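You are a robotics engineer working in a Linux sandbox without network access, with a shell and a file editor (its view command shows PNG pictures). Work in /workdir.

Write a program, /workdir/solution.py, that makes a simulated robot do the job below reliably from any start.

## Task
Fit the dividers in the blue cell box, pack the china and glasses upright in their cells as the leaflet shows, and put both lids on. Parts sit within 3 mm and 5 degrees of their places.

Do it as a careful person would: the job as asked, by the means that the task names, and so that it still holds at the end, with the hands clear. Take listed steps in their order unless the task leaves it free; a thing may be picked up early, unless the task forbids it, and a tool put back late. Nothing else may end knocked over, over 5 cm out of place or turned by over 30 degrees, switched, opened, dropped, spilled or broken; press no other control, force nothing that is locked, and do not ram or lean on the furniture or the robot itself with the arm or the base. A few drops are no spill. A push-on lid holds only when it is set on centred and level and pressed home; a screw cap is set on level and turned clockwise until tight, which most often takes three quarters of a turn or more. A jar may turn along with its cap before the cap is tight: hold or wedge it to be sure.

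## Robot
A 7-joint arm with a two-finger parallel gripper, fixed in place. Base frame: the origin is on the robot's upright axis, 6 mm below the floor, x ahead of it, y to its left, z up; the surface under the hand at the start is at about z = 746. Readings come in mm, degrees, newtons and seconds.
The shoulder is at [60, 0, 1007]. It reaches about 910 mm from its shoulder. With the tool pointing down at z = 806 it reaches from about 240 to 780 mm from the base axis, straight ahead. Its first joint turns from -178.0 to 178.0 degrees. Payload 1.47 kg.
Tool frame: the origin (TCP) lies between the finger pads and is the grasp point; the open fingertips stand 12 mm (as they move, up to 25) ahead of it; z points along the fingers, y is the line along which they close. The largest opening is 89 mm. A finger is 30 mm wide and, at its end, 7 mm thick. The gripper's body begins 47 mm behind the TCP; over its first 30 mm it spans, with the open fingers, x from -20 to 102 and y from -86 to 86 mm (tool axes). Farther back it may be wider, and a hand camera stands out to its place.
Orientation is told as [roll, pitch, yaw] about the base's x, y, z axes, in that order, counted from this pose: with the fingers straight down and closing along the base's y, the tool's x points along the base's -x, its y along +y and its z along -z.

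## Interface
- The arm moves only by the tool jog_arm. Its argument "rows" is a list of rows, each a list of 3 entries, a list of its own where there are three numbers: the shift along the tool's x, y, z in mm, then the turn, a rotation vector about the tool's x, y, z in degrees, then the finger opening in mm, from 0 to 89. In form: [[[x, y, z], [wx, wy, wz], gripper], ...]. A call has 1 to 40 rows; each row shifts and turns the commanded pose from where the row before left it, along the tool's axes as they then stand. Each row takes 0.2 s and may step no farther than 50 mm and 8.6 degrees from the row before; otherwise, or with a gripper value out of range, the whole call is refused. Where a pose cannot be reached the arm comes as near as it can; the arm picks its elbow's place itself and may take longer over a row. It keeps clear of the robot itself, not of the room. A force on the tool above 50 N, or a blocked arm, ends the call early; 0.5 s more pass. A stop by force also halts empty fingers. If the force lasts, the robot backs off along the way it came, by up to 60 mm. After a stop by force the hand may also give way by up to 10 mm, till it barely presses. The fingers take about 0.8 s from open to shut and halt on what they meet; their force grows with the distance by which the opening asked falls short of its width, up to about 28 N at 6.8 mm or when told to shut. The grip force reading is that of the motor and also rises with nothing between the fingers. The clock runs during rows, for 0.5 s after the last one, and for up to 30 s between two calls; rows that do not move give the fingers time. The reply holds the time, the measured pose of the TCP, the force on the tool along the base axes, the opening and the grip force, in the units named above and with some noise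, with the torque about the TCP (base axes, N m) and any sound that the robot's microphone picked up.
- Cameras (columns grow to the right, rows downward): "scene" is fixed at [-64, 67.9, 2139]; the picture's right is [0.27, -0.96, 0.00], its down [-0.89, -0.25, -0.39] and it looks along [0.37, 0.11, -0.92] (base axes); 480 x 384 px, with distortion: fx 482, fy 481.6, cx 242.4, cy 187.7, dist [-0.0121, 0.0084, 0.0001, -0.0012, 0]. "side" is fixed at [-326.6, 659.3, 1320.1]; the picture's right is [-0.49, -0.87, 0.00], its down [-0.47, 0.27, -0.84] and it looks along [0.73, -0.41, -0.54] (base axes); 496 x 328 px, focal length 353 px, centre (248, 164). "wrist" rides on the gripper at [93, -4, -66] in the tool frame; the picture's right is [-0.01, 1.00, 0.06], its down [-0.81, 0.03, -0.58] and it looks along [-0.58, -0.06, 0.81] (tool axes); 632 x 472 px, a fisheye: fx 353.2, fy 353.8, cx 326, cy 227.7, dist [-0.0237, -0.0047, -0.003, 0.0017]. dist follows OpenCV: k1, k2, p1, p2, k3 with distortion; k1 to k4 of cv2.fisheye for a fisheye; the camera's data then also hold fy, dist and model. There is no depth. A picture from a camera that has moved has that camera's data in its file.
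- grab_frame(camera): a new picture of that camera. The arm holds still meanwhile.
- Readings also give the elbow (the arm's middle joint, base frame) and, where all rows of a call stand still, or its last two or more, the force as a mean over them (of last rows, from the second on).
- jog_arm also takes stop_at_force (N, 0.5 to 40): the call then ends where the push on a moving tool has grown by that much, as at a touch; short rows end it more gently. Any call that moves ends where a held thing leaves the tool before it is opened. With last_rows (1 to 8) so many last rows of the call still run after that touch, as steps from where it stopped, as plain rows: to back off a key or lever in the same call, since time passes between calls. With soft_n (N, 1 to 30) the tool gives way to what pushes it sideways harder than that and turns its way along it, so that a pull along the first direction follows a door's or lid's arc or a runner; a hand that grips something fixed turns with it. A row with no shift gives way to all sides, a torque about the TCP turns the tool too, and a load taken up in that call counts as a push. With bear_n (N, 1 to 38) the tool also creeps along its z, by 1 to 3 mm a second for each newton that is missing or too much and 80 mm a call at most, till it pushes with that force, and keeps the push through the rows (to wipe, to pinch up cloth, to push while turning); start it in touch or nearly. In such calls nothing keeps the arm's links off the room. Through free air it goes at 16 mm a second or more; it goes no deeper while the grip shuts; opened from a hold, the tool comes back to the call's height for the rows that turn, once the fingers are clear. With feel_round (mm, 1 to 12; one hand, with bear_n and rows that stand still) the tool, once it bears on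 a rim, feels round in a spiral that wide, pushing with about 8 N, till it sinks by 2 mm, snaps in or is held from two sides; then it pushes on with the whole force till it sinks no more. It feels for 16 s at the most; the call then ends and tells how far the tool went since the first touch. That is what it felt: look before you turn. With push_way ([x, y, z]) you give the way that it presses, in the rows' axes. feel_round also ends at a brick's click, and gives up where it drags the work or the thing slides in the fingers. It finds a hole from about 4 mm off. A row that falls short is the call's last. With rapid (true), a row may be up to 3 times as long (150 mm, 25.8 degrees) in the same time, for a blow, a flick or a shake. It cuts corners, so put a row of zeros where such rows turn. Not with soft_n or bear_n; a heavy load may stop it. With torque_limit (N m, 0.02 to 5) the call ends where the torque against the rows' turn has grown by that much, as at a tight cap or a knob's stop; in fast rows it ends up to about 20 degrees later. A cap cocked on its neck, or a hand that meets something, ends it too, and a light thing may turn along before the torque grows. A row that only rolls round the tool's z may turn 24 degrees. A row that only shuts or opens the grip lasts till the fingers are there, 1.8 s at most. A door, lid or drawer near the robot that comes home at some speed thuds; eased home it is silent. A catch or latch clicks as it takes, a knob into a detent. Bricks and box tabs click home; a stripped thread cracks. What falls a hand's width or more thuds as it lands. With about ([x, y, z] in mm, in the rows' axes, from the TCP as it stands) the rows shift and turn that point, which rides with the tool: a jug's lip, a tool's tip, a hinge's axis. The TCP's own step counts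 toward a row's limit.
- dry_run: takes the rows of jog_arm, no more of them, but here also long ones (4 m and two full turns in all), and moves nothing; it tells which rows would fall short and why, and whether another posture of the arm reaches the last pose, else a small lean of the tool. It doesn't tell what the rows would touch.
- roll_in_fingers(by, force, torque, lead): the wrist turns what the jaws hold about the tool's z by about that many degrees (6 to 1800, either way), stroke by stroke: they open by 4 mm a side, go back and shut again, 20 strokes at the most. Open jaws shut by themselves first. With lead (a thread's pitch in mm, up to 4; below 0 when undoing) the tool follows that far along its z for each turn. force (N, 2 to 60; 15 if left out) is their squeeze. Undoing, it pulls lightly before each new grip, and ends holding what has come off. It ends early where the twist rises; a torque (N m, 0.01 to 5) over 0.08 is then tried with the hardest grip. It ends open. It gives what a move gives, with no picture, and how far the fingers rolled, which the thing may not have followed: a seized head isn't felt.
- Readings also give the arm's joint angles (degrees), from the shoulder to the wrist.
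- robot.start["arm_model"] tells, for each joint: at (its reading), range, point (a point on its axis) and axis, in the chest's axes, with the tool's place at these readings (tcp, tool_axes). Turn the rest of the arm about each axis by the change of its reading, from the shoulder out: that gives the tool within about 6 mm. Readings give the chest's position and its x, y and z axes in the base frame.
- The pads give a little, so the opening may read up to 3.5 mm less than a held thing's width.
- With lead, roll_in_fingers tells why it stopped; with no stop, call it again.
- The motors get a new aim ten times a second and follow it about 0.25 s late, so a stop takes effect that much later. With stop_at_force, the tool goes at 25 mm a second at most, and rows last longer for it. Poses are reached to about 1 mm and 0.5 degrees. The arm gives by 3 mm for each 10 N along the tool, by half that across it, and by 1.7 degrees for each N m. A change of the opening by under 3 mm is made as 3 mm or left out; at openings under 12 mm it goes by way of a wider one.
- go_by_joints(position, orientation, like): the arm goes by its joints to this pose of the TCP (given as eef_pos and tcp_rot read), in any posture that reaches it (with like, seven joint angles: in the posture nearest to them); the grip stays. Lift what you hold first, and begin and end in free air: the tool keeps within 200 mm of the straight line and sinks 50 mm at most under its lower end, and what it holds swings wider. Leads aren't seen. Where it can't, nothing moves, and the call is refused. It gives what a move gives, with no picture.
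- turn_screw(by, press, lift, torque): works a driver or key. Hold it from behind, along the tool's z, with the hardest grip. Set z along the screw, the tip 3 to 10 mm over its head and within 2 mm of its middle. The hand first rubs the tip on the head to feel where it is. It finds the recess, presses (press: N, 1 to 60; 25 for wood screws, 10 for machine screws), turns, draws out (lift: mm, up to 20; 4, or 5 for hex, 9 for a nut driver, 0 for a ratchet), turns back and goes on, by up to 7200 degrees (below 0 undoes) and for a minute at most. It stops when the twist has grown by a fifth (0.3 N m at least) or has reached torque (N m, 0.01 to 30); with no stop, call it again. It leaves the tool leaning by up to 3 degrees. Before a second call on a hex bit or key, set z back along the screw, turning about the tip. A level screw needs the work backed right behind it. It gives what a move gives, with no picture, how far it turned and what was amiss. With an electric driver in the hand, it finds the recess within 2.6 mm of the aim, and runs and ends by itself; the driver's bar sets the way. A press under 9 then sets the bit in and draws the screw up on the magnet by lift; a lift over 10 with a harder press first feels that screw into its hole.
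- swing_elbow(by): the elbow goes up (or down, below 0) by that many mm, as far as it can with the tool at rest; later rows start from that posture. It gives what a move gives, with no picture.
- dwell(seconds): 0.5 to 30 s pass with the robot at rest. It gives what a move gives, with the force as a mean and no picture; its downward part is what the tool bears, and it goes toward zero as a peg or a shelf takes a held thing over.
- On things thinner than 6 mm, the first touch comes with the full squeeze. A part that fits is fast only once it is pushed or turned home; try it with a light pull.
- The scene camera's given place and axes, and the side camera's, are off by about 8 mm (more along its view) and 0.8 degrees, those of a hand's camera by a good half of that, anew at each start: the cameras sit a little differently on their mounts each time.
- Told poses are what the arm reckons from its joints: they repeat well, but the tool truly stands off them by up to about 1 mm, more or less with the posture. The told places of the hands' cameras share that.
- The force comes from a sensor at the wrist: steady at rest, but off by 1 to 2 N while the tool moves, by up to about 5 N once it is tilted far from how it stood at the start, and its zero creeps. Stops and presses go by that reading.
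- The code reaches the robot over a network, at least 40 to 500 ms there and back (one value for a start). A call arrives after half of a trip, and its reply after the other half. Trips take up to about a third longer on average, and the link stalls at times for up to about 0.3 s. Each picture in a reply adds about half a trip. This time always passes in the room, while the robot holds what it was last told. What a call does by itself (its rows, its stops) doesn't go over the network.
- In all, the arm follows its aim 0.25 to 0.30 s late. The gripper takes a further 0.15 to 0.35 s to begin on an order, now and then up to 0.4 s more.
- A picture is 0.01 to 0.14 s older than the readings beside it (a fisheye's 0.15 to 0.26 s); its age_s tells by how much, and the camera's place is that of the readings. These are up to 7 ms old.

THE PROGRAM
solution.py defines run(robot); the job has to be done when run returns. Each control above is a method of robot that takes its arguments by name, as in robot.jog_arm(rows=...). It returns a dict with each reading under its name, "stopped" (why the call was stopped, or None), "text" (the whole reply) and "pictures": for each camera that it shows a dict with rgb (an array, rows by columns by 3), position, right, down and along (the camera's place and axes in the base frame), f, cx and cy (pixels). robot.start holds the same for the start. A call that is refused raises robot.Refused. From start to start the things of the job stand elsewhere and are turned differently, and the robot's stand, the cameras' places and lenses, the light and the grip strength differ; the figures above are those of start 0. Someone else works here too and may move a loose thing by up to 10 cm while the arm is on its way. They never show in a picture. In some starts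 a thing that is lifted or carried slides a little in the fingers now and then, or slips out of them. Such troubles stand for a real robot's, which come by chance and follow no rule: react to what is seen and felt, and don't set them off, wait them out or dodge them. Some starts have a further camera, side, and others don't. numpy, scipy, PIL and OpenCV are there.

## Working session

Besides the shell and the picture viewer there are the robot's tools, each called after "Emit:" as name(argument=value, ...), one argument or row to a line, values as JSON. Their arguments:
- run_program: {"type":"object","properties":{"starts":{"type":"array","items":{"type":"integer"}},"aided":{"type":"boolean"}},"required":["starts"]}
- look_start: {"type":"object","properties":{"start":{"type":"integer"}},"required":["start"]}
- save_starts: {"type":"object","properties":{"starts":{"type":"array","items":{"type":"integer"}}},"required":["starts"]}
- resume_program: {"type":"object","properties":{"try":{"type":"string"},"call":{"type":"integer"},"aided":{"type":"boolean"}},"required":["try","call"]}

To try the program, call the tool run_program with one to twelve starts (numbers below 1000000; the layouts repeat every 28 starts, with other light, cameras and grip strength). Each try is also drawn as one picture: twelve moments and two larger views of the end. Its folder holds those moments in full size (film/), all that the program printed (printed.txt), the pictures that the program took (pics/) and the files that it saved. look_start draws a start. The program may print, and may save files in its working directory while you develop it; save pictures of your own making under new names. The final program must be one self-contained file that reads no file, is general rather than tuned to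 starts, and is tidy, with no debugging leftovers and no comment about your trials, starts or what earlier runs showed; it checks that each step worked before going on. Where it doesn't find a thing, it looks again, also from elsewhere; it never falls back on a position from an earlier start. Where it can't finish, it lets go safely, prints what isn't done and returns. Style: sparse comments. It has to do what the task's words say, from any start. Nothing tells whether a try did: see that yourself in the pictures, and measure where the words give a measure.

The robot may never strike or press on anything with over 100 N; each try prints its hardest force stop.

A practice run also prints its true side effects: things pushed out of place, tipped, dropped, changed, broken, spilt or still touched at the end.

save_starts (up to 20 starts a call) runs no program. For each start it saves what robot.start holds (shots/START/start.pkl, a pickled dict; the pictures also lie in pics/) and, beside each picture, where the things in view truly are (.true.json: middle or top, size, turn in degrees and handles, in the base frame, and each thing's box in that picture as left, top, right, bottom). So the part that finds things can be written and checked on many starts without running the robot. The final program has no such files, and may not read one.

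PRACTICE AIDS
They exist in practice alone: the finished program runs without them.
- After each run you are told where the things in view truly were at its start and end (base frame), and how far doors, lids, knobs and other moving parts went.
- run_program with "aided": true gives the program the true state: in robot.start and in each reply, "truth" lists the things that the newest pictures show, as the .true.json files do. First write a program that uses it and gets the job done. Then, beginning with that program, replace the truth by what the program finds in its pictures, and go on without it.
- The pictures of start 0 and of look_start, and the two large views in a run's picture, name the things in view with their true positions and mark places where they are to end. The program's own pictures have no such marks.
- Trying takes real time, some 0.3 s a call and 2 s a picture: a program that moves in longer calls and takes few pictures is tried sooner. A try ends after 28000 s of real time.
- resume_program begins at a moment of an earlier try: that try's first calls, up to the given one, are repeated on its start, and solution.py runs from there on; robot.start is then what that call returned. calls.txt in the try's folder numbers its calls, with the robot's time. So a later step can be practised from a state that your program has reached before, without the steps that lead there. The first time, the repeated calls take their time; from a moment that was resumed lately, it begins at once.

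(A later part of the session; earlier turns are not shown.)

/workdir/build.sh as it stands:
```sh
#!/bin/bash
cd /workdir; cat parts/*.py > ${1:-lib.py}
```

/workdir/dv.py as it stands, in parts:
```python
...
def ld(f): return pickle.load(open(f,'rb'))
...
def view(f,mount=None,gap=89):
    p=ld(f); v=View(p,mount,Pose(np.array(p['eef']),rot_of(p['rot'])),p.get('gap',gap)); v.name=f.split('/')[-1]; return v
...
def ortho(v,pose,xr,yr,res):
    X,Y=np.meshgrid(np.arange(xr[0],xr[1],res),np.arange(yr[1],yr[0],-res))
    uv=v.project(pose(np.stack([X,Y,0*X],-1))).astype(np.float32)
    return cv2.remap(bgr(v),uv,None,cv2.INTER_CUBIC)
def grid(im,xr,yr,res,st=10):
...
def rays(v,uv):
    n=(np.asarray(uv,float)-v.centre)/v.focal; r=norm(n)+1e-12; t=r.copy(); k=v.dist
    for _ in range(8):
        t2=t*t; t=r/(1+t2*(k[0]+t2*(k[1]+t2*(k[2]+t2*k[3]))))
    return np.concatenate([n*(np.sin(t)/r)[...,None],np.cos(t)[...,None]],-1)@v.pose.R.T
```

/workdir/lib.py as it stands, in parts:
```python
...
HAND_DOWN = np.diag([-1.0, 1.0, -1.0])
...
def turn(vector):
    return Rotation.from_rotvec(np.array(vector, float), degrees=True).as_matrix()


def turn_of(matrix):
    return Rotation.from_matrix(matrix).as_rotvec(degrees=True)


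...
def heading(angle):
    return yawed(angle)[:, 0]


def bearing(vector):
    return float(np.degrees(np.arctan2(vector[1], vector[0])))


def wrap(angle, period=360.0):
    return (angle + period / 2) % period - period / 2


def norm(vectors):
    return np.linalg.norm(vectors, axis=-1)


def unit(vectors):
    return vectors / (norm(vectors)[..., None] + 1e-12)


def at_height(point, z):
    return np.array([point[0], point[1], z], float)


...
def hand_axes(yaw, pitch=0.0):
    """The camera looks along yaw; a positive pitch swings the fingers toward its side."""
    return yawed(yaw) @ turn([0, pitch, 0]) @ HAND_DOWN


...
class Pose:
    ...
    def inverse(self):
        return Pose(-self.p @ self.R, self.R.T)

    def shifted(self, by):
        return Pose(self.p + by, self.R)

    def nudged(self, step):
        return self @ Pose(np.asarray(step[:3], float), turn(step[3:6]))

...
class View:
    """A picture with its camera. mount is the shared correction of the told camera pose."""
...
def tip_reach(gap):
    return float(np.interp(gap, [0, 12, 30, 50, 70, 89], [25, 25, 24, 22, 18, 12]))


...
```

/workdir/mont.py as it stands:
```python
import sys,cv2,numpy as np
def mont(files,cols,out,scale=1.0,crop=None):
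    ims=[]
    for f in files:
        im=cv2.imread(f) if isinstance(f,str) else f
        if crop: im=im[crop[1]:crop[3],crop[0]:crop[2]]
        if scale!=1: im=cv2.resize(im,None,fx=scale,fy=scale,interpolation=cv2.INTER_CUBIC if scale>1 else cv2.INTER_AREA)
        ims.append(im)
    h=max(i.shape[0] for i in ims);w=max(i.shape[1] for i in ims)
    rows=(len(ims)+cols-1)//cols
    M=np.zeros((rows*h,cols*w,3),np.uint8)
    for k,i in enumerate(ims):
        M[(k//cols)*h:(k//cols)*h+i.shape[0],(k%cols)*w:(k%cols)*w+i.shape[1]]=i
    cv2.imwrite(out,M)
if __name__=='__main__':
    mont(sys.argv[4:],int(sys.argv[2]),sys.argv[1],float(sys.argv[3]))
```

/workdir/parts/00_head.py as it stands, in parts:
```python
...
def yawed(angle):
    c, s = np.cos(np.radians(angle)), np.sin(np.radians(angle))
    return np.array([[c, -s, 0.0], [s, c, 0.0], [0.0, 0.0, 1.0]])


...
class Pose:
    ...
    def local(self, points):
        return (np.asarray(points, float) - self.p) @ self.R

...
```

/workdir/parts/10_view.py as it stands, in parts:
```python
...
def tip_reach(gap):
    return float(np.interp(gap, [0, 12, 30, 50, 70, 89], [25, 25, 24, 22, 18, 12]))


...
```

View /workdir/v/m1.png

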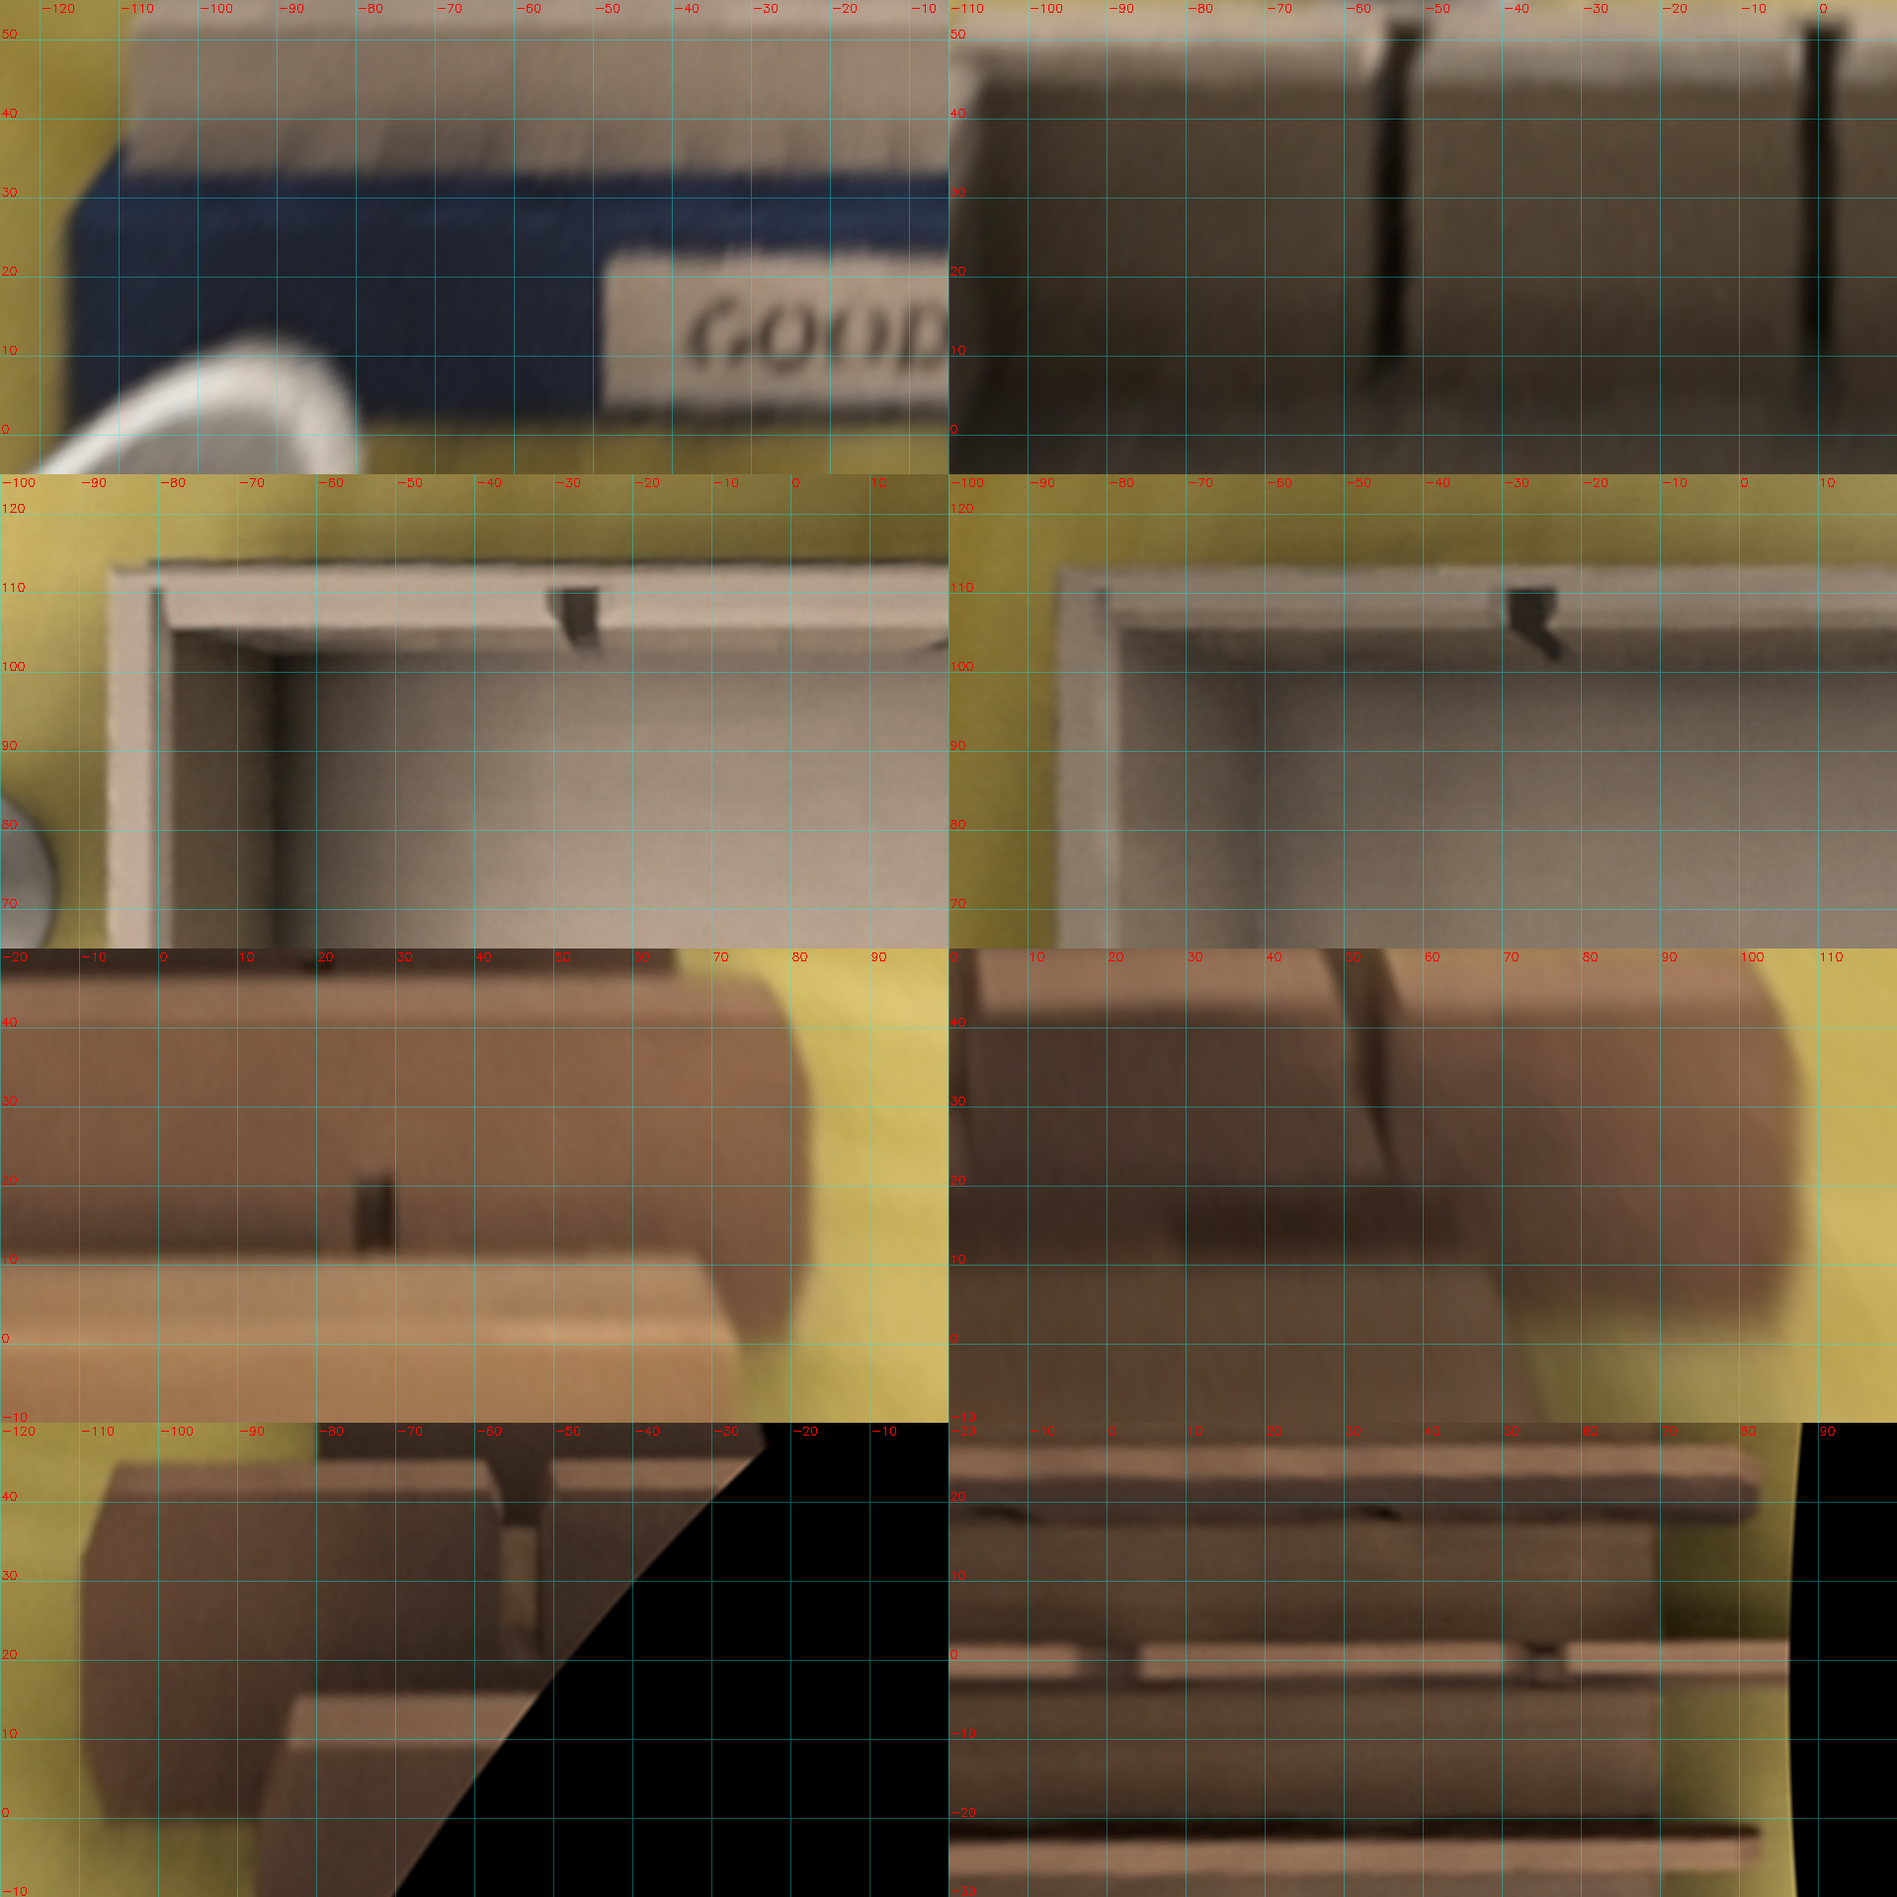

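```bash
cd /workdir; cat > parts/50_arm.py <<'E'
# ---------------------------------------------------------------- the arm

class Trouble(Exception):
    pass


class Kinematics:
    def __init__(self, start):
        model, chest = start["arm_model"], np.array(start["chest position"], float)
        self.zero = np.array(model["at"], float)
        self.limits = np.array(model["range"], float)
        self.points = np.array(model["point"], float) + chest
        self.axes = unit(np.array(model["axis"], float))
        self.tool = Pose(np.array(model["tcp"], float) + chest, np.array(model["tool_axes"], float).T)
        self.shoulder = self.points[0]

    def forward(self, joints):
        turns = Rotation.from_rotvec(self.axes * (joints - self.zero)[:, None], degrees=True).as_matrix()
        R, p, points, axes = np.eye(3), np.zeros(3), [], []
        for point, axis, step in zip(self.points, self.axes, turns):
            points.append(R @ point + p)
            axes.append(R @ axis)
            p, R = p + R @ (point - step @ point), R @ step
        return Pose(p, R) @ self.tool, np.array(points), np.array(axes)

    def solve(self, pose, bend=36.0):
        """Joints for the pose with the elbow up and still bent, or None."""
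        azimuth = bearing(pose.p - self.shoulder)
        joints = np.array([azimuth, 15, 0, 95, 0, 60, wrap(azimuth - bearing(pose.R[:, 1]) - 90)])
        free = [0, 1, 3, 4, 5, 6]
        for _ in range(25):
            tool, points, axes = self.forward(joints)
            error = np.r_[pose.p - tool.p, 300 * np.radians(turn_of(pose.R @ tool.R.T))]
            if norm(error) < 0.5:
                joints[6] = wrap(joints[6])
                inside = np.all((joints > self.limits[:, 0] + 8) & (joints < self.limits[:, 1] - 8))
                return joints if inside and joints[3] > bend else None
            jacobian = np.c_[np.cross(axes, tool.p - points), 300 * axes].T[:, free]
            step = np.degrees(np.linalg.solve(jacobian.T @ jacobian + 50 * np.eye(6), jacobian.T @ error))
            joints[free] += step * min(1.0, 25 / np.abs(step).max())
        return None


class Arm:
    def __init__(self, robot):
        self.robot = robot
        self.kinematics = Kinematics(robot.start)
        self.shoulder = self.kinematics.shoulder
        self.mount = np.zeros(6)
        self.opening = 89.0
        self._read(robot.start)
        self.aim = self.pose
        self.camera = self.pose.inverse() @ View(robot.start["pictures"]["wrist"]).told

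    def _read(self, reply):
        self.pose = Pose(np.array(reply["eef_pos"], float),
                         Rotation.from_euler("xyz", reply["tcp_rot"], degrees=True).as_matrix() @ HAND_DOWN)
        self.gap = float(reply["finger_gap"])
        self.force = np.array(reply.get("mean force", reply["force"]), float)
        self.joints = np.array(reply["joint angles"], float)
        self.stopped = reply["stopped"]
        self.reply = reply

    def reaches(self, *poses):
        return all(self.kinematics.solve(pose) is not None for pose in poses)

    def look(self):
        picture = self.robot.grab_frame(camera="wrist")["pictures"]["wrist"]
        return View(picture, self.mount, self.pose, self.gap)

    def move(self, *poses, opening=None, step=40.0, spin=8.0, rest=0, **options):
        """Straight moves through the poses; False if the robot stopped short."""
        if opening is not None:
            self.opening = float(np.clip(opening, 0, 89))
        rows, here = [], self.aim
        for pose in poses:
            shift, swing = pose.p - here.p, turn_of(here.R.T @ pose.R)
            n = max(1, int(np.ceil(max(norm(shift) / step, norm(swing) / spin))))
            rows += [[(shift / n @ here.R @ turn(swing * k / n)).tolist(), (swing / n).tolist(), self.opening]
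                     for k in range(n)]
            here = pose
        rows += [[[0, 0, 0], [0, 0, 0], self.opening]] * rest
        for first in range(0, len(rows), 40):
            self._read(self.robot.jog_arm(rows=rows[first:first + 40], **options))
            if self.stopped:
                break
        astray = norm(self.pose.p - here.p) > 4 or norm(turn_of(here.R.T @ self.pose.R)) > 2
        self.aim = self.pose if self.stopped or astray else here
        return not (self.stopped or astray)


E
./build.sh; cat > dbg_snap.py <<'E'
import pickle
def snap(arm,name):
    p=dict(arm.robot.grab_frame(camera='wrist')['pictures']['wrist']); p['eef']=arm.reply['eef_pos']; p['rot']=arm.reply['tcp_rot']; p['gap']=arm.gap
    pickle.dump(p,open(name+'.pkl','wb'))
E
cat lib.py dbg_snap.py > solution.py; cat >> solution.py <<'E'
def run(robot):
    np.set_printoptions(precision=2,suppress=True)
    A=Arm(robot)
    def go(T,hz=1000):
        H=Pose(at_height(T.p,max(hz,T.p[2])),T.R); q=A.kinematics.solve(H,28)
        if q is None or A.kinematics.solve(T,28) is None: print('no ik',T.p); return False
        A.move(Pose(at_height(A.aim.p,max(hz,A.aim.p[2])),A.aim.R))
        try: A._read(robot.go_by_joints(position=H.p.tolist(),orientation=Rotation.from_matrix(H.R@HAND_DOWN).as_euler('xyz',degrees=True).tolist(),like=q.tolist())); A.aim=H
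        except robot.Refused as e: print(e); return False
        A.move(T,rest=1); return True
    def side(name,xy,yaw,dist=150,h=125,pitch=-35):
        R=hand_axes(yaw,pitch); c=at_height(xy,746+h)-heading(yaw)*dist
        if go(Pose(c-R@A.camera.p,R)): snap(A,name)
    side('glass',[465,450],100)
    side('egg',[306,651],100)
    side('salt',[66,524],130)
    side('pot',[234,366],110)
    side('vase',[256,254],140)
    side('cap',[501,37],-30,110,80)
    side('lid1',[800,104],25,230,200,-25)
    side('lid2',[800,104],-37,260,200,-25)
    side('lid3',[800,104],-110,200,200,-15)
    R=hand_axes(55,-15); c=np.array([650,490,790.])-R@A.camera.R[:,2]*200
    if go(Pose(c-R@A.camera.p,R)): snap(A,'leaf')
    T=Pose(np.array([200,600,900.]),hand_axes(250)); go(T)
    def err(t): print(t,A.pose.p-A.aim.p,turn_of(A.pose.R@A.aim.R.T),A.force)
    err('gbj')
    for d in ([30,0,0],[-30,0,0],[0,30,0],[0,-30,0],[0,0,30],[0,0,-30],[.3,0,0],[.3,0,0],[.3,0,0],[-.3,0,0],[-.3,0,0],[-.3,0,0],[0,0,.5],[0,0,.5]):
        A.move(A.aim.shifted(d)); err(d)
    A.move(rest=3); err('rest')
    for a in(20,-20,.2,.2,-.2,-.2):
        A.move(A.aim.nudged([0,0,0,0,0,a])); err(a)
    A.move(Pose(np.array([180,610,880.]),T.R))
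    for g in (89,60,44,30,14,0):
        A.move(Pose(at_height(A.aim.p,746+tip_reach(g)+12),T.R),opening=g,rest=3)
        A.move(A.aim.shifted([0,0,-20]),step=1,stop_at_force=3); z=A.pose.p[2]; f=A.force[2]
        if g==89: print(A.reply['text'])
        A.move(rest=3); z2=A.pose.p[2]; f2=A.force[2]
        A.move(A.aim.shifted([0,0,10]),rest=1)
        print('gap',g,z,f,z2,f2,A.pose.p[2])
    A.move(A.aim.shifted([0,0,150]))
E
```

```text
(no output)
```

Emit:
run_program(
  starts=[0],
)

```text
start 0: the program ran to its end; ended at 170 s after 86 calls; force stops 0; side effects: none; picture: runs/007_start0/film.png
truly, at the start (base frame, mm): long divider middle [715.0, 5.0, 767.0], turned 147.0 degrees; long divider middle [676.0, -48.0, 773.0], turned 150.0 degrees; short divider middle [688.0, -26.0, 773.0], turned 150.0 degrees; short divider middle [664.0, -69.0, 773.0], turned 150.0 degrees; short divider middle [651.0, -91.0, 773.0], turned 150.0 degrees; cordial glass middle [65.0, 391.0, 783.0], turned 171.0 degrees; cordial glass middle [412.0, 535.0, 783.0], turned 15.0 degrees; cordial glass middle [465.0, 450.0, 783.0], turned -88.0 degrees; cordial glass middle [119.0, 371.0, 783.0], turned 140.0 degrees; egg cup middle [275.0, 514.0, 776.0], turned 153.0 degrees; egg cup middle [369.0, 157.0, 776.0], turned 105.0 degrees; egg cup middle [222.0, 436.0, 776.0], turned -40.0 degrees; egg cup middle [306.0, 651.0, 776.0], turned 26.0 degrees; salt shaker middle [66.0, 524.0, 781.0], turned -124.0 degrees; pepper shaker middle [357.0, 371.0, 781.0], turned -38.0 degrees; posy vase middle [256.0, 254.0, 784.0], turned -122.0 degrees
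truly, at the end (base frame, mm): long divider middle [715.0, 5.0, 767.0], turned 147.0 degrees; long divider middle [676.0, -48.0, 773.0], turned 150.0 degrees; short divider middle [688.0, -26.0, 773.0], turned 150.0 degrees; short divider middle [664.0, -69.0, 773.0], turned 150.0 degrees; short divider middle [651.0, -91.0, 773.0], turned 150.0 degrees; cordial glass middle [65.0, 391.0, 783.0], turned 171.0 degrees; cordial glass middle [412.0, 535.0, 783.0], turned 15.0 degrees; cordial glass middle [465.0, 450.0, 783.0], turned -88.0 degrees; cordial glass middle [119.0, 371.0, 783.0], turned 140.0 degrees; egg cup middle [275.0, 514.0, 776.0], turned 153.0 degrees; egg cup middle [369.0, 157.0, 776.0], turned 105.0 degrees; egg cup middle [222.0, 436.0, 776.0], turned -40.0 degrees; egg cup middle [306.0, 651.0, 776.0], turned 26.0 degrees; salt shaker middle [66.0, 524.0, 781.0], turned -124.0 degrees; pepper shaker middle [357.0, 371.0, 781.0], turned -38.0 degrees; posy vase middle [256.0, 254.0, 784.0], turned -122.0 degrees
no ik [835.49 191.08 906.5 ]
gbj [ 0.  -0.3 -0.1] [0.13 0.06 0.  ] [ 0.   0.  -0.3]
[30, 0, 0] [ 0.4 -0.2 -0.3] [0.13 0.06 0.  ] [ 0.3  0.2 -0.3]
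[-30, 0, 0] [ 1.5 -0.3  0.4] [ 0.19 -0.07 -0.1 ] [ 0.6 -0.2 -0.1]
[0, 30, 0] [ 0.1  0.  -0.3] [0.13 0.06 0.  ] [-0.1  0.4 -0.4]
[0, -30, 0] [0.4 0.1 0.7] [0.22 0.03 0.  ] [ 0.1  0.3 -0.2]
[0, 0, 30] [-0.5  0.2 -0.4] [0.13 0.06 0.  ] [ 0.1  0.3 -0.1]
[0, 0, -30] [0.4 0.  0.3] [0.22 0.03 0.  ] [-0.2  0.1  0.3]
[0.3, 0, 0] [-0.3 -0.3 -0.8] [0.13 0.06 0.  ] [ 0.1  0.  -0.1]
[0.3, 0, 0] [-0.6 -0.3 -0.8] [0.13 0.06 0.  ] [-0.1  0.1 -0.1]
[0.3, 0, 0] [ 0.3 -0.3 -0.7] [0.13 0.06 0.  ] [0.1 0.1 0. ]
[-0.3, 0, 0] [ 0.4 -0.2 -0.7] [0.13 0.06 0.  ] [ 0.1  0.1 -0.2]
[-0.3, 0, 0] [-0.6 -0.5 -0.6] [0.13 0.06 0.  ] [-0.2  0.4 -0.2]
[-0.3, 0, 0] [-0.1 -0.5 -0.7] [0.13 0.06 0.  ] [ 0.1  0.5 -0.4]
[0, 0, 0.5] [-0.1 -0.5  0. ] [0.13 0.06 0.  ] [ 0.   0.2 -0.3]
[0, 0, 0.5] [-0.1 -0.5 -0.7] [0.13 0.06 0.  ] [ 0.1  0.  -0.4]
rest [-0.1 -0.5 -0.7] [0.13 0.06 0.  ] [-0.04  0.18 -0.38]
20 [-0.6  0.  -0.8] [ 0.27  0.17 -0.1 ] [ 0.1  0.  -0.7]
-20 [ 0.  -0.7 -0.4] [0.16 0.15 0.1 ] [ 0.1  0.  -0.1]
0.2 [-0.1 -0.7 -0.4] [0.16 0.15 0.2 ] [ 0.1  0.2 -0.2]
0.2 [-0.2 -0.7 -0.4] [ 0.16  0.15 -0.1 ] [ 0.2 -0.1 -0.4]
-0.2 [-0.1 -0.7 -0.4] [ 0.16  0.15 -0.3 ] [ 0.  -0.1 -0.4]
-0.2 [ 0.  -0.7 -0.4] [0.16 0.15 0.  ] [-0.3 -0.1 -0.4]
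t: 121.1
eef_pos: [180.0, 610.0, 758.5]
tcp_rot: [0.0, 0.0, -110.0]
force: [-0.1, 0.3, 0.1]
wrist_torque: [-0.05, 0.0, 0.01]
finger_gap: 88.7
grip_force: 0.0
joint angles: [76.5, 44.1, 3.0, 88.7, -2.8, 47.2, 10.5]
elbow: [114.1, 235.0, 1180.9]
joints allow a turn about the tool's z of: [180.0, -210.0]
chest position: [0.1, -0.0, 1007.0]
chest axes: [[1.0, 0.0, 0.0], [0.0, 1.0, 0.0], [0.0, 0.0, 1.0]]
stopped in row 13: the force on the tool changed by as much as was asked; the commanded pose now lies on the row's line, as far along as the tool got
gap 89 758.5 0.1 758.6 -0.1 769.0
gap 60 767.5 0.1 767.5 -0.08 777.4
gap 44 770.1 0.3 770.1 -0.12 780.0
gap 30 771.4 0.1 771.4 -0.13 781.0
gap 14 771.4 0.2 771.4 -0.19 781.4
gap 0 770.7 0.3 770.7 -0.33 780.6
```

```bash
cd /workdir; python3 mont.py v/m1.png 3 1 $(ls runs/007_start0/pics/*wrist.png | tail -n +2)
```

```text
(no output)
```

View /workdir/v/m1.png

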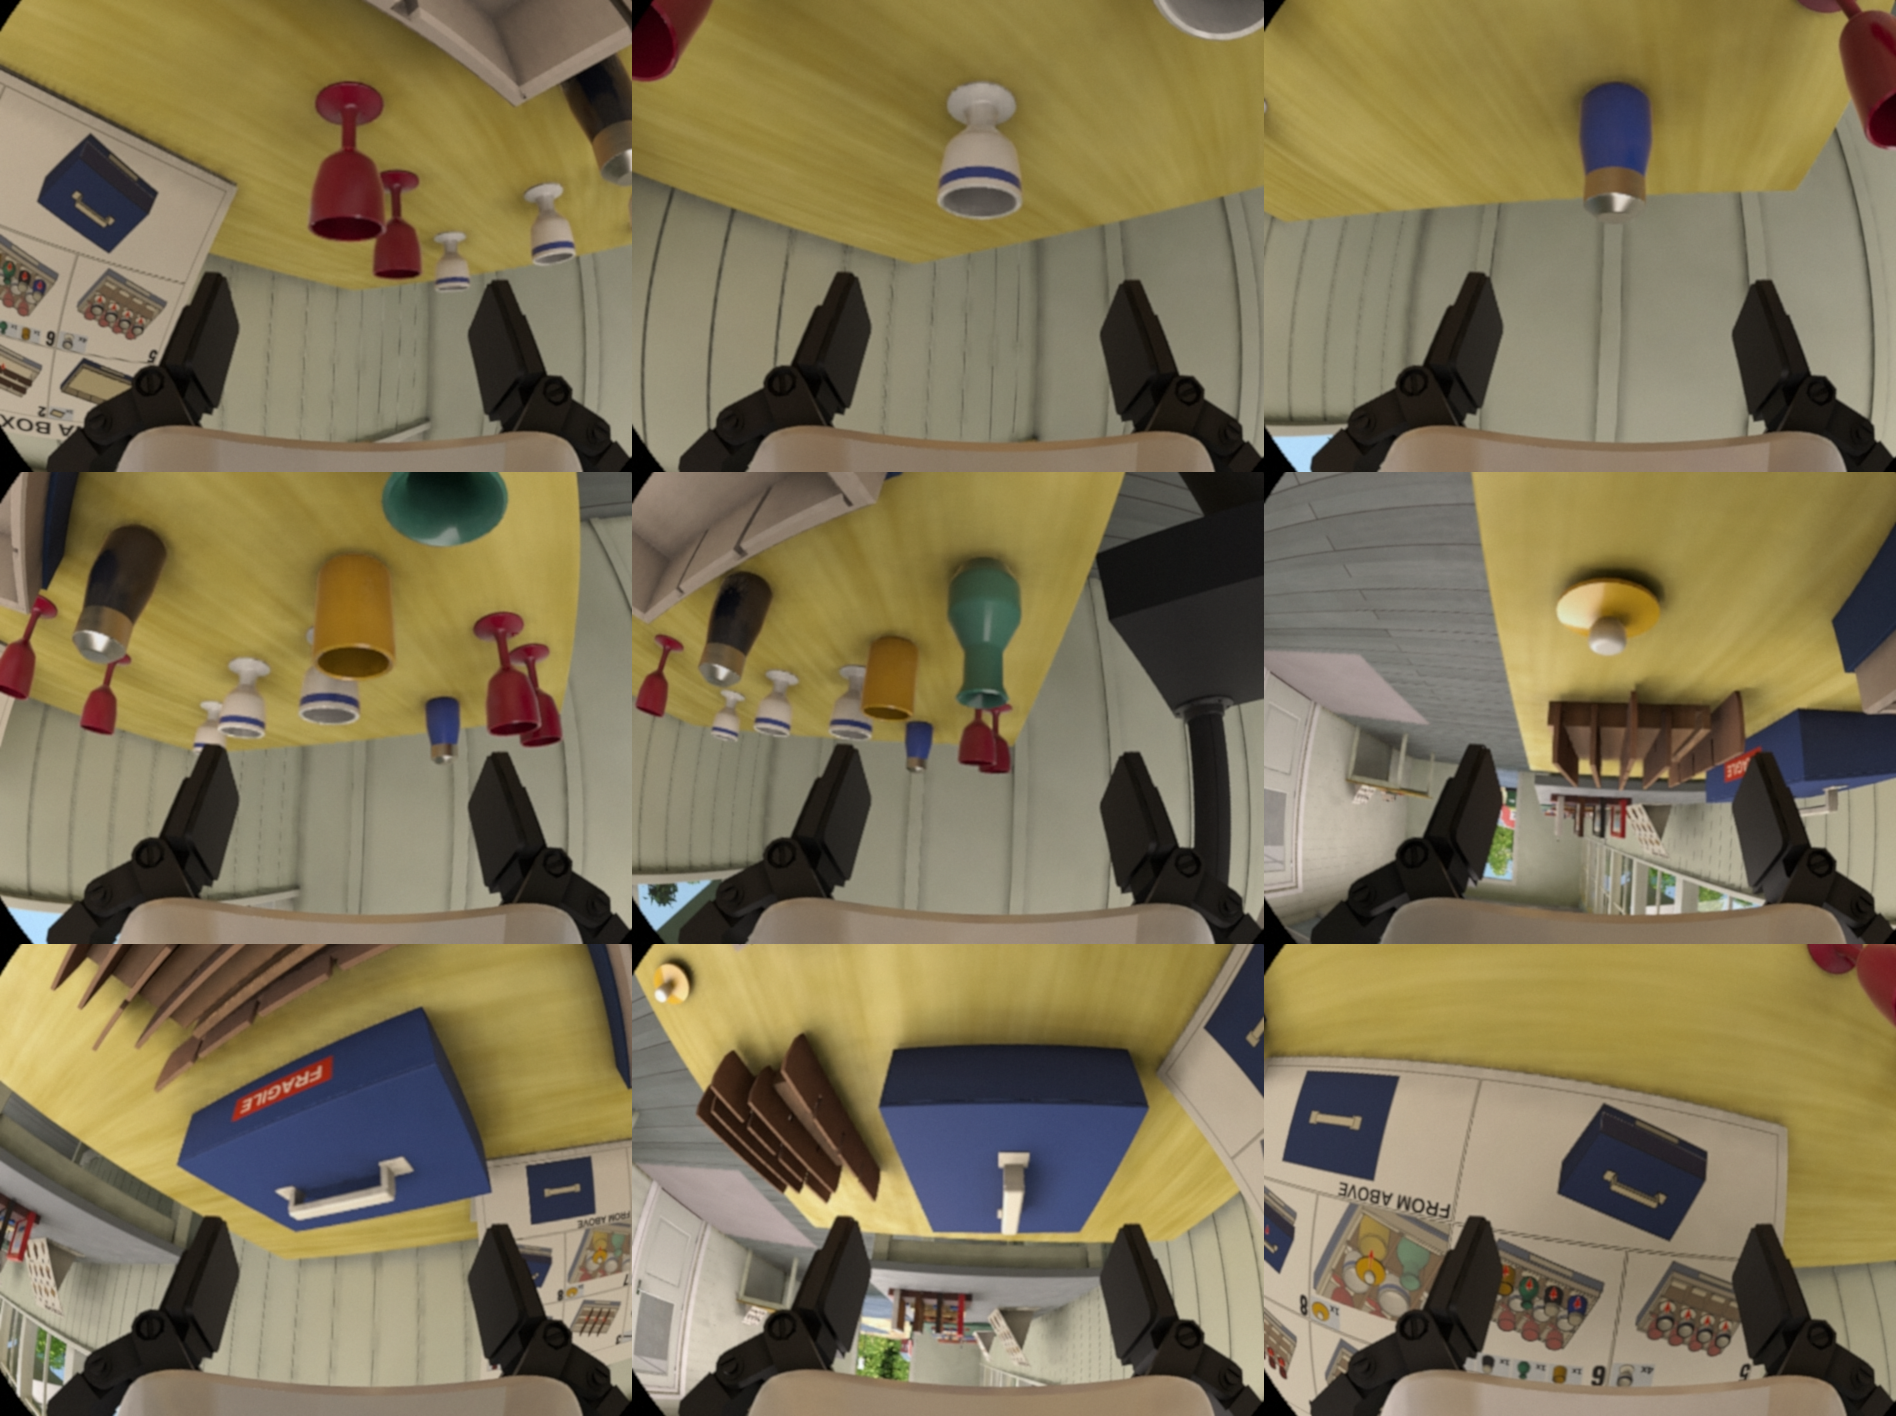

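```bash
cd /workdir; python3 - <<'E'
import re
s=open('parts/10_view.py').read()
s=s.replace('''    return float(np.interp(gap, [0, 12, 30, 50, 70, 89], [25, 25, 24, 22, 18, 12]))''','''    return float(np.sqrt(55.0 ** 2 - (gap / 2 - 9) ** 2) - 29.8)''')
open('parts/10_view.py','w').write(s)
E
./build.sh; cat > t3.py <<'E'
from dv import *
x=ld('v/x0.pkl'); m=x[4:10]
def V(n,r='007'): return view(f'runs/{r}_start0/{n}.pkl',m)
def tri(obs):
    A=np.zeros((3,3));b=np.zeros(3)
    for v,uv in obs:
        d=rays(v,np.array(uv,float)); M=np.eye(3)-np.outer(d,d); A+=M;b+=M@v.pose.p
    return np.linalg.solve(A,b)
cap=tri([(V('p0','005'),(327,165)),(V('g89','005'),(356,69)),(V('cap'),(343,175))]); print(cap)
pot=tri([(V('pot'),(354,189)),(V('vase'),(256,240)),(V('b3','005'),(13,159)),(V('b0','005'),(302,418))]); print(pot)
vert=turn([90,0,0]); ims=[]
for n,p in (('glass',[465,450]),('egg',[306,651]),('salt',[66,524]),('pot',pot),('vase',[256,254]),('cap',cap),('pot',[412,535]),('pot',[275,514])):
    v=V(n); P=at_height(p,746); pose=Pose(P,yawed(bearing(P-v.pose.p)-90)@vert)
    ims.append(grid(ortho(v,pose,(-29,29),(-20,90),.125),(-29,29),(-20,90),.125)); print(n,pose.local(v.pose.p))
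mont(ims,4,'v/m1.png')
e1=V('e1','005');e2=V('e2','005');l1=V('lid1');l2=V('lid2')
C=[tri([(e1,(156,86)),(e2,(141,89)),(l1,(178,219)),(l2,(301,287))]),tri([(e1,(452,66)),(e2,(462,68)),(l1,(435,92)),(l2,(249,162))]),
tri([(e1,(431,235)),(e2,(426,199)),(l1,(491,248)),(l2,(515,163))]),tri([(e1,(211,237)),(e2,(215,200)),(l1,(268,286)),(l2,(450,288))])]
C=np.array(C); print(C,norm(C-np.roll(C,1,0)),C.mean(0),bearing(C[0]-C[1]+C[3]-C[2]))
L=Pose(at_height(C.mean(0),746),yawed(bearing(C[0]-C[1]+C[3]-C[2])))
def o(v,pose,xr,yr,res=.16): return grid(ortho(v,pose,xr,yr,res),xr,yr,res)
h=C[:,2].mean()-746
ims=[o(e2,L@Pose(np.array([0,-6,0]),vert),(-75,75),(40,110)),o(l1,L@Pose(np.array([0,-6,0]),vert),(-75,75),(40,110)),
o(e1,L@Pose(np.array([0,0,h]),np.eye(3)),(-75,75),(-30,40)),o(l2,L@Pose(np.array([-45,0,0]),yawed(-90)@vert),(-75,75),(40,110)),
o(e2,L@Pose(np.array([0,-90,0]),vert),(-125,25),(-5,70))]
v=V('g50','005'); v.rgb=255*(v.rgb/255)**.45; v2=V('salt'); v2.rgb=255*(v2.rgb/255)**.5
F=np.array([[0,0,1],[1,0,0],[0,1,0.]])
ims.append(o(v2,v2.hand@Pose(np.array([15,0,0]),F),(-75,75),(-50,25)))
ims.append(o(v,v.hand@Pose(np.array([15,0,0]),F),(-75,75),(-45,30)))
ims.append(o(v2,v2.hand@Pose(np.array([0,44.4,0]),vert),(-75,75),(-50,25)))
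mont(ims,2,'v/m2.png')
E
python3 t3.py
```

```text
[500.81  33.95 768.54]
[232.83 362.01 801.86]
glass [ -0.   129.32 154.07]
egg [ -0.   129.63 154.43]
salt [ -0.   129.12 153.85]
pot [ -0.   129.52 151.01]
vase [ -0.   129.31 153.87]
cap [ -0.    84.61 115.92]
pot [  0.   129.52 337.73]
pot [ -0.   129.52 293.11]
[[880.41 -25.95 804.55]
 [686.19 104.31 799.21]
 [787.02 252.3  805.55]
 [987.38 114.37 804.51]] [176.44 233.92 179.19 243.24] [835.25 111.26 803.46] -34.20387419403465
```

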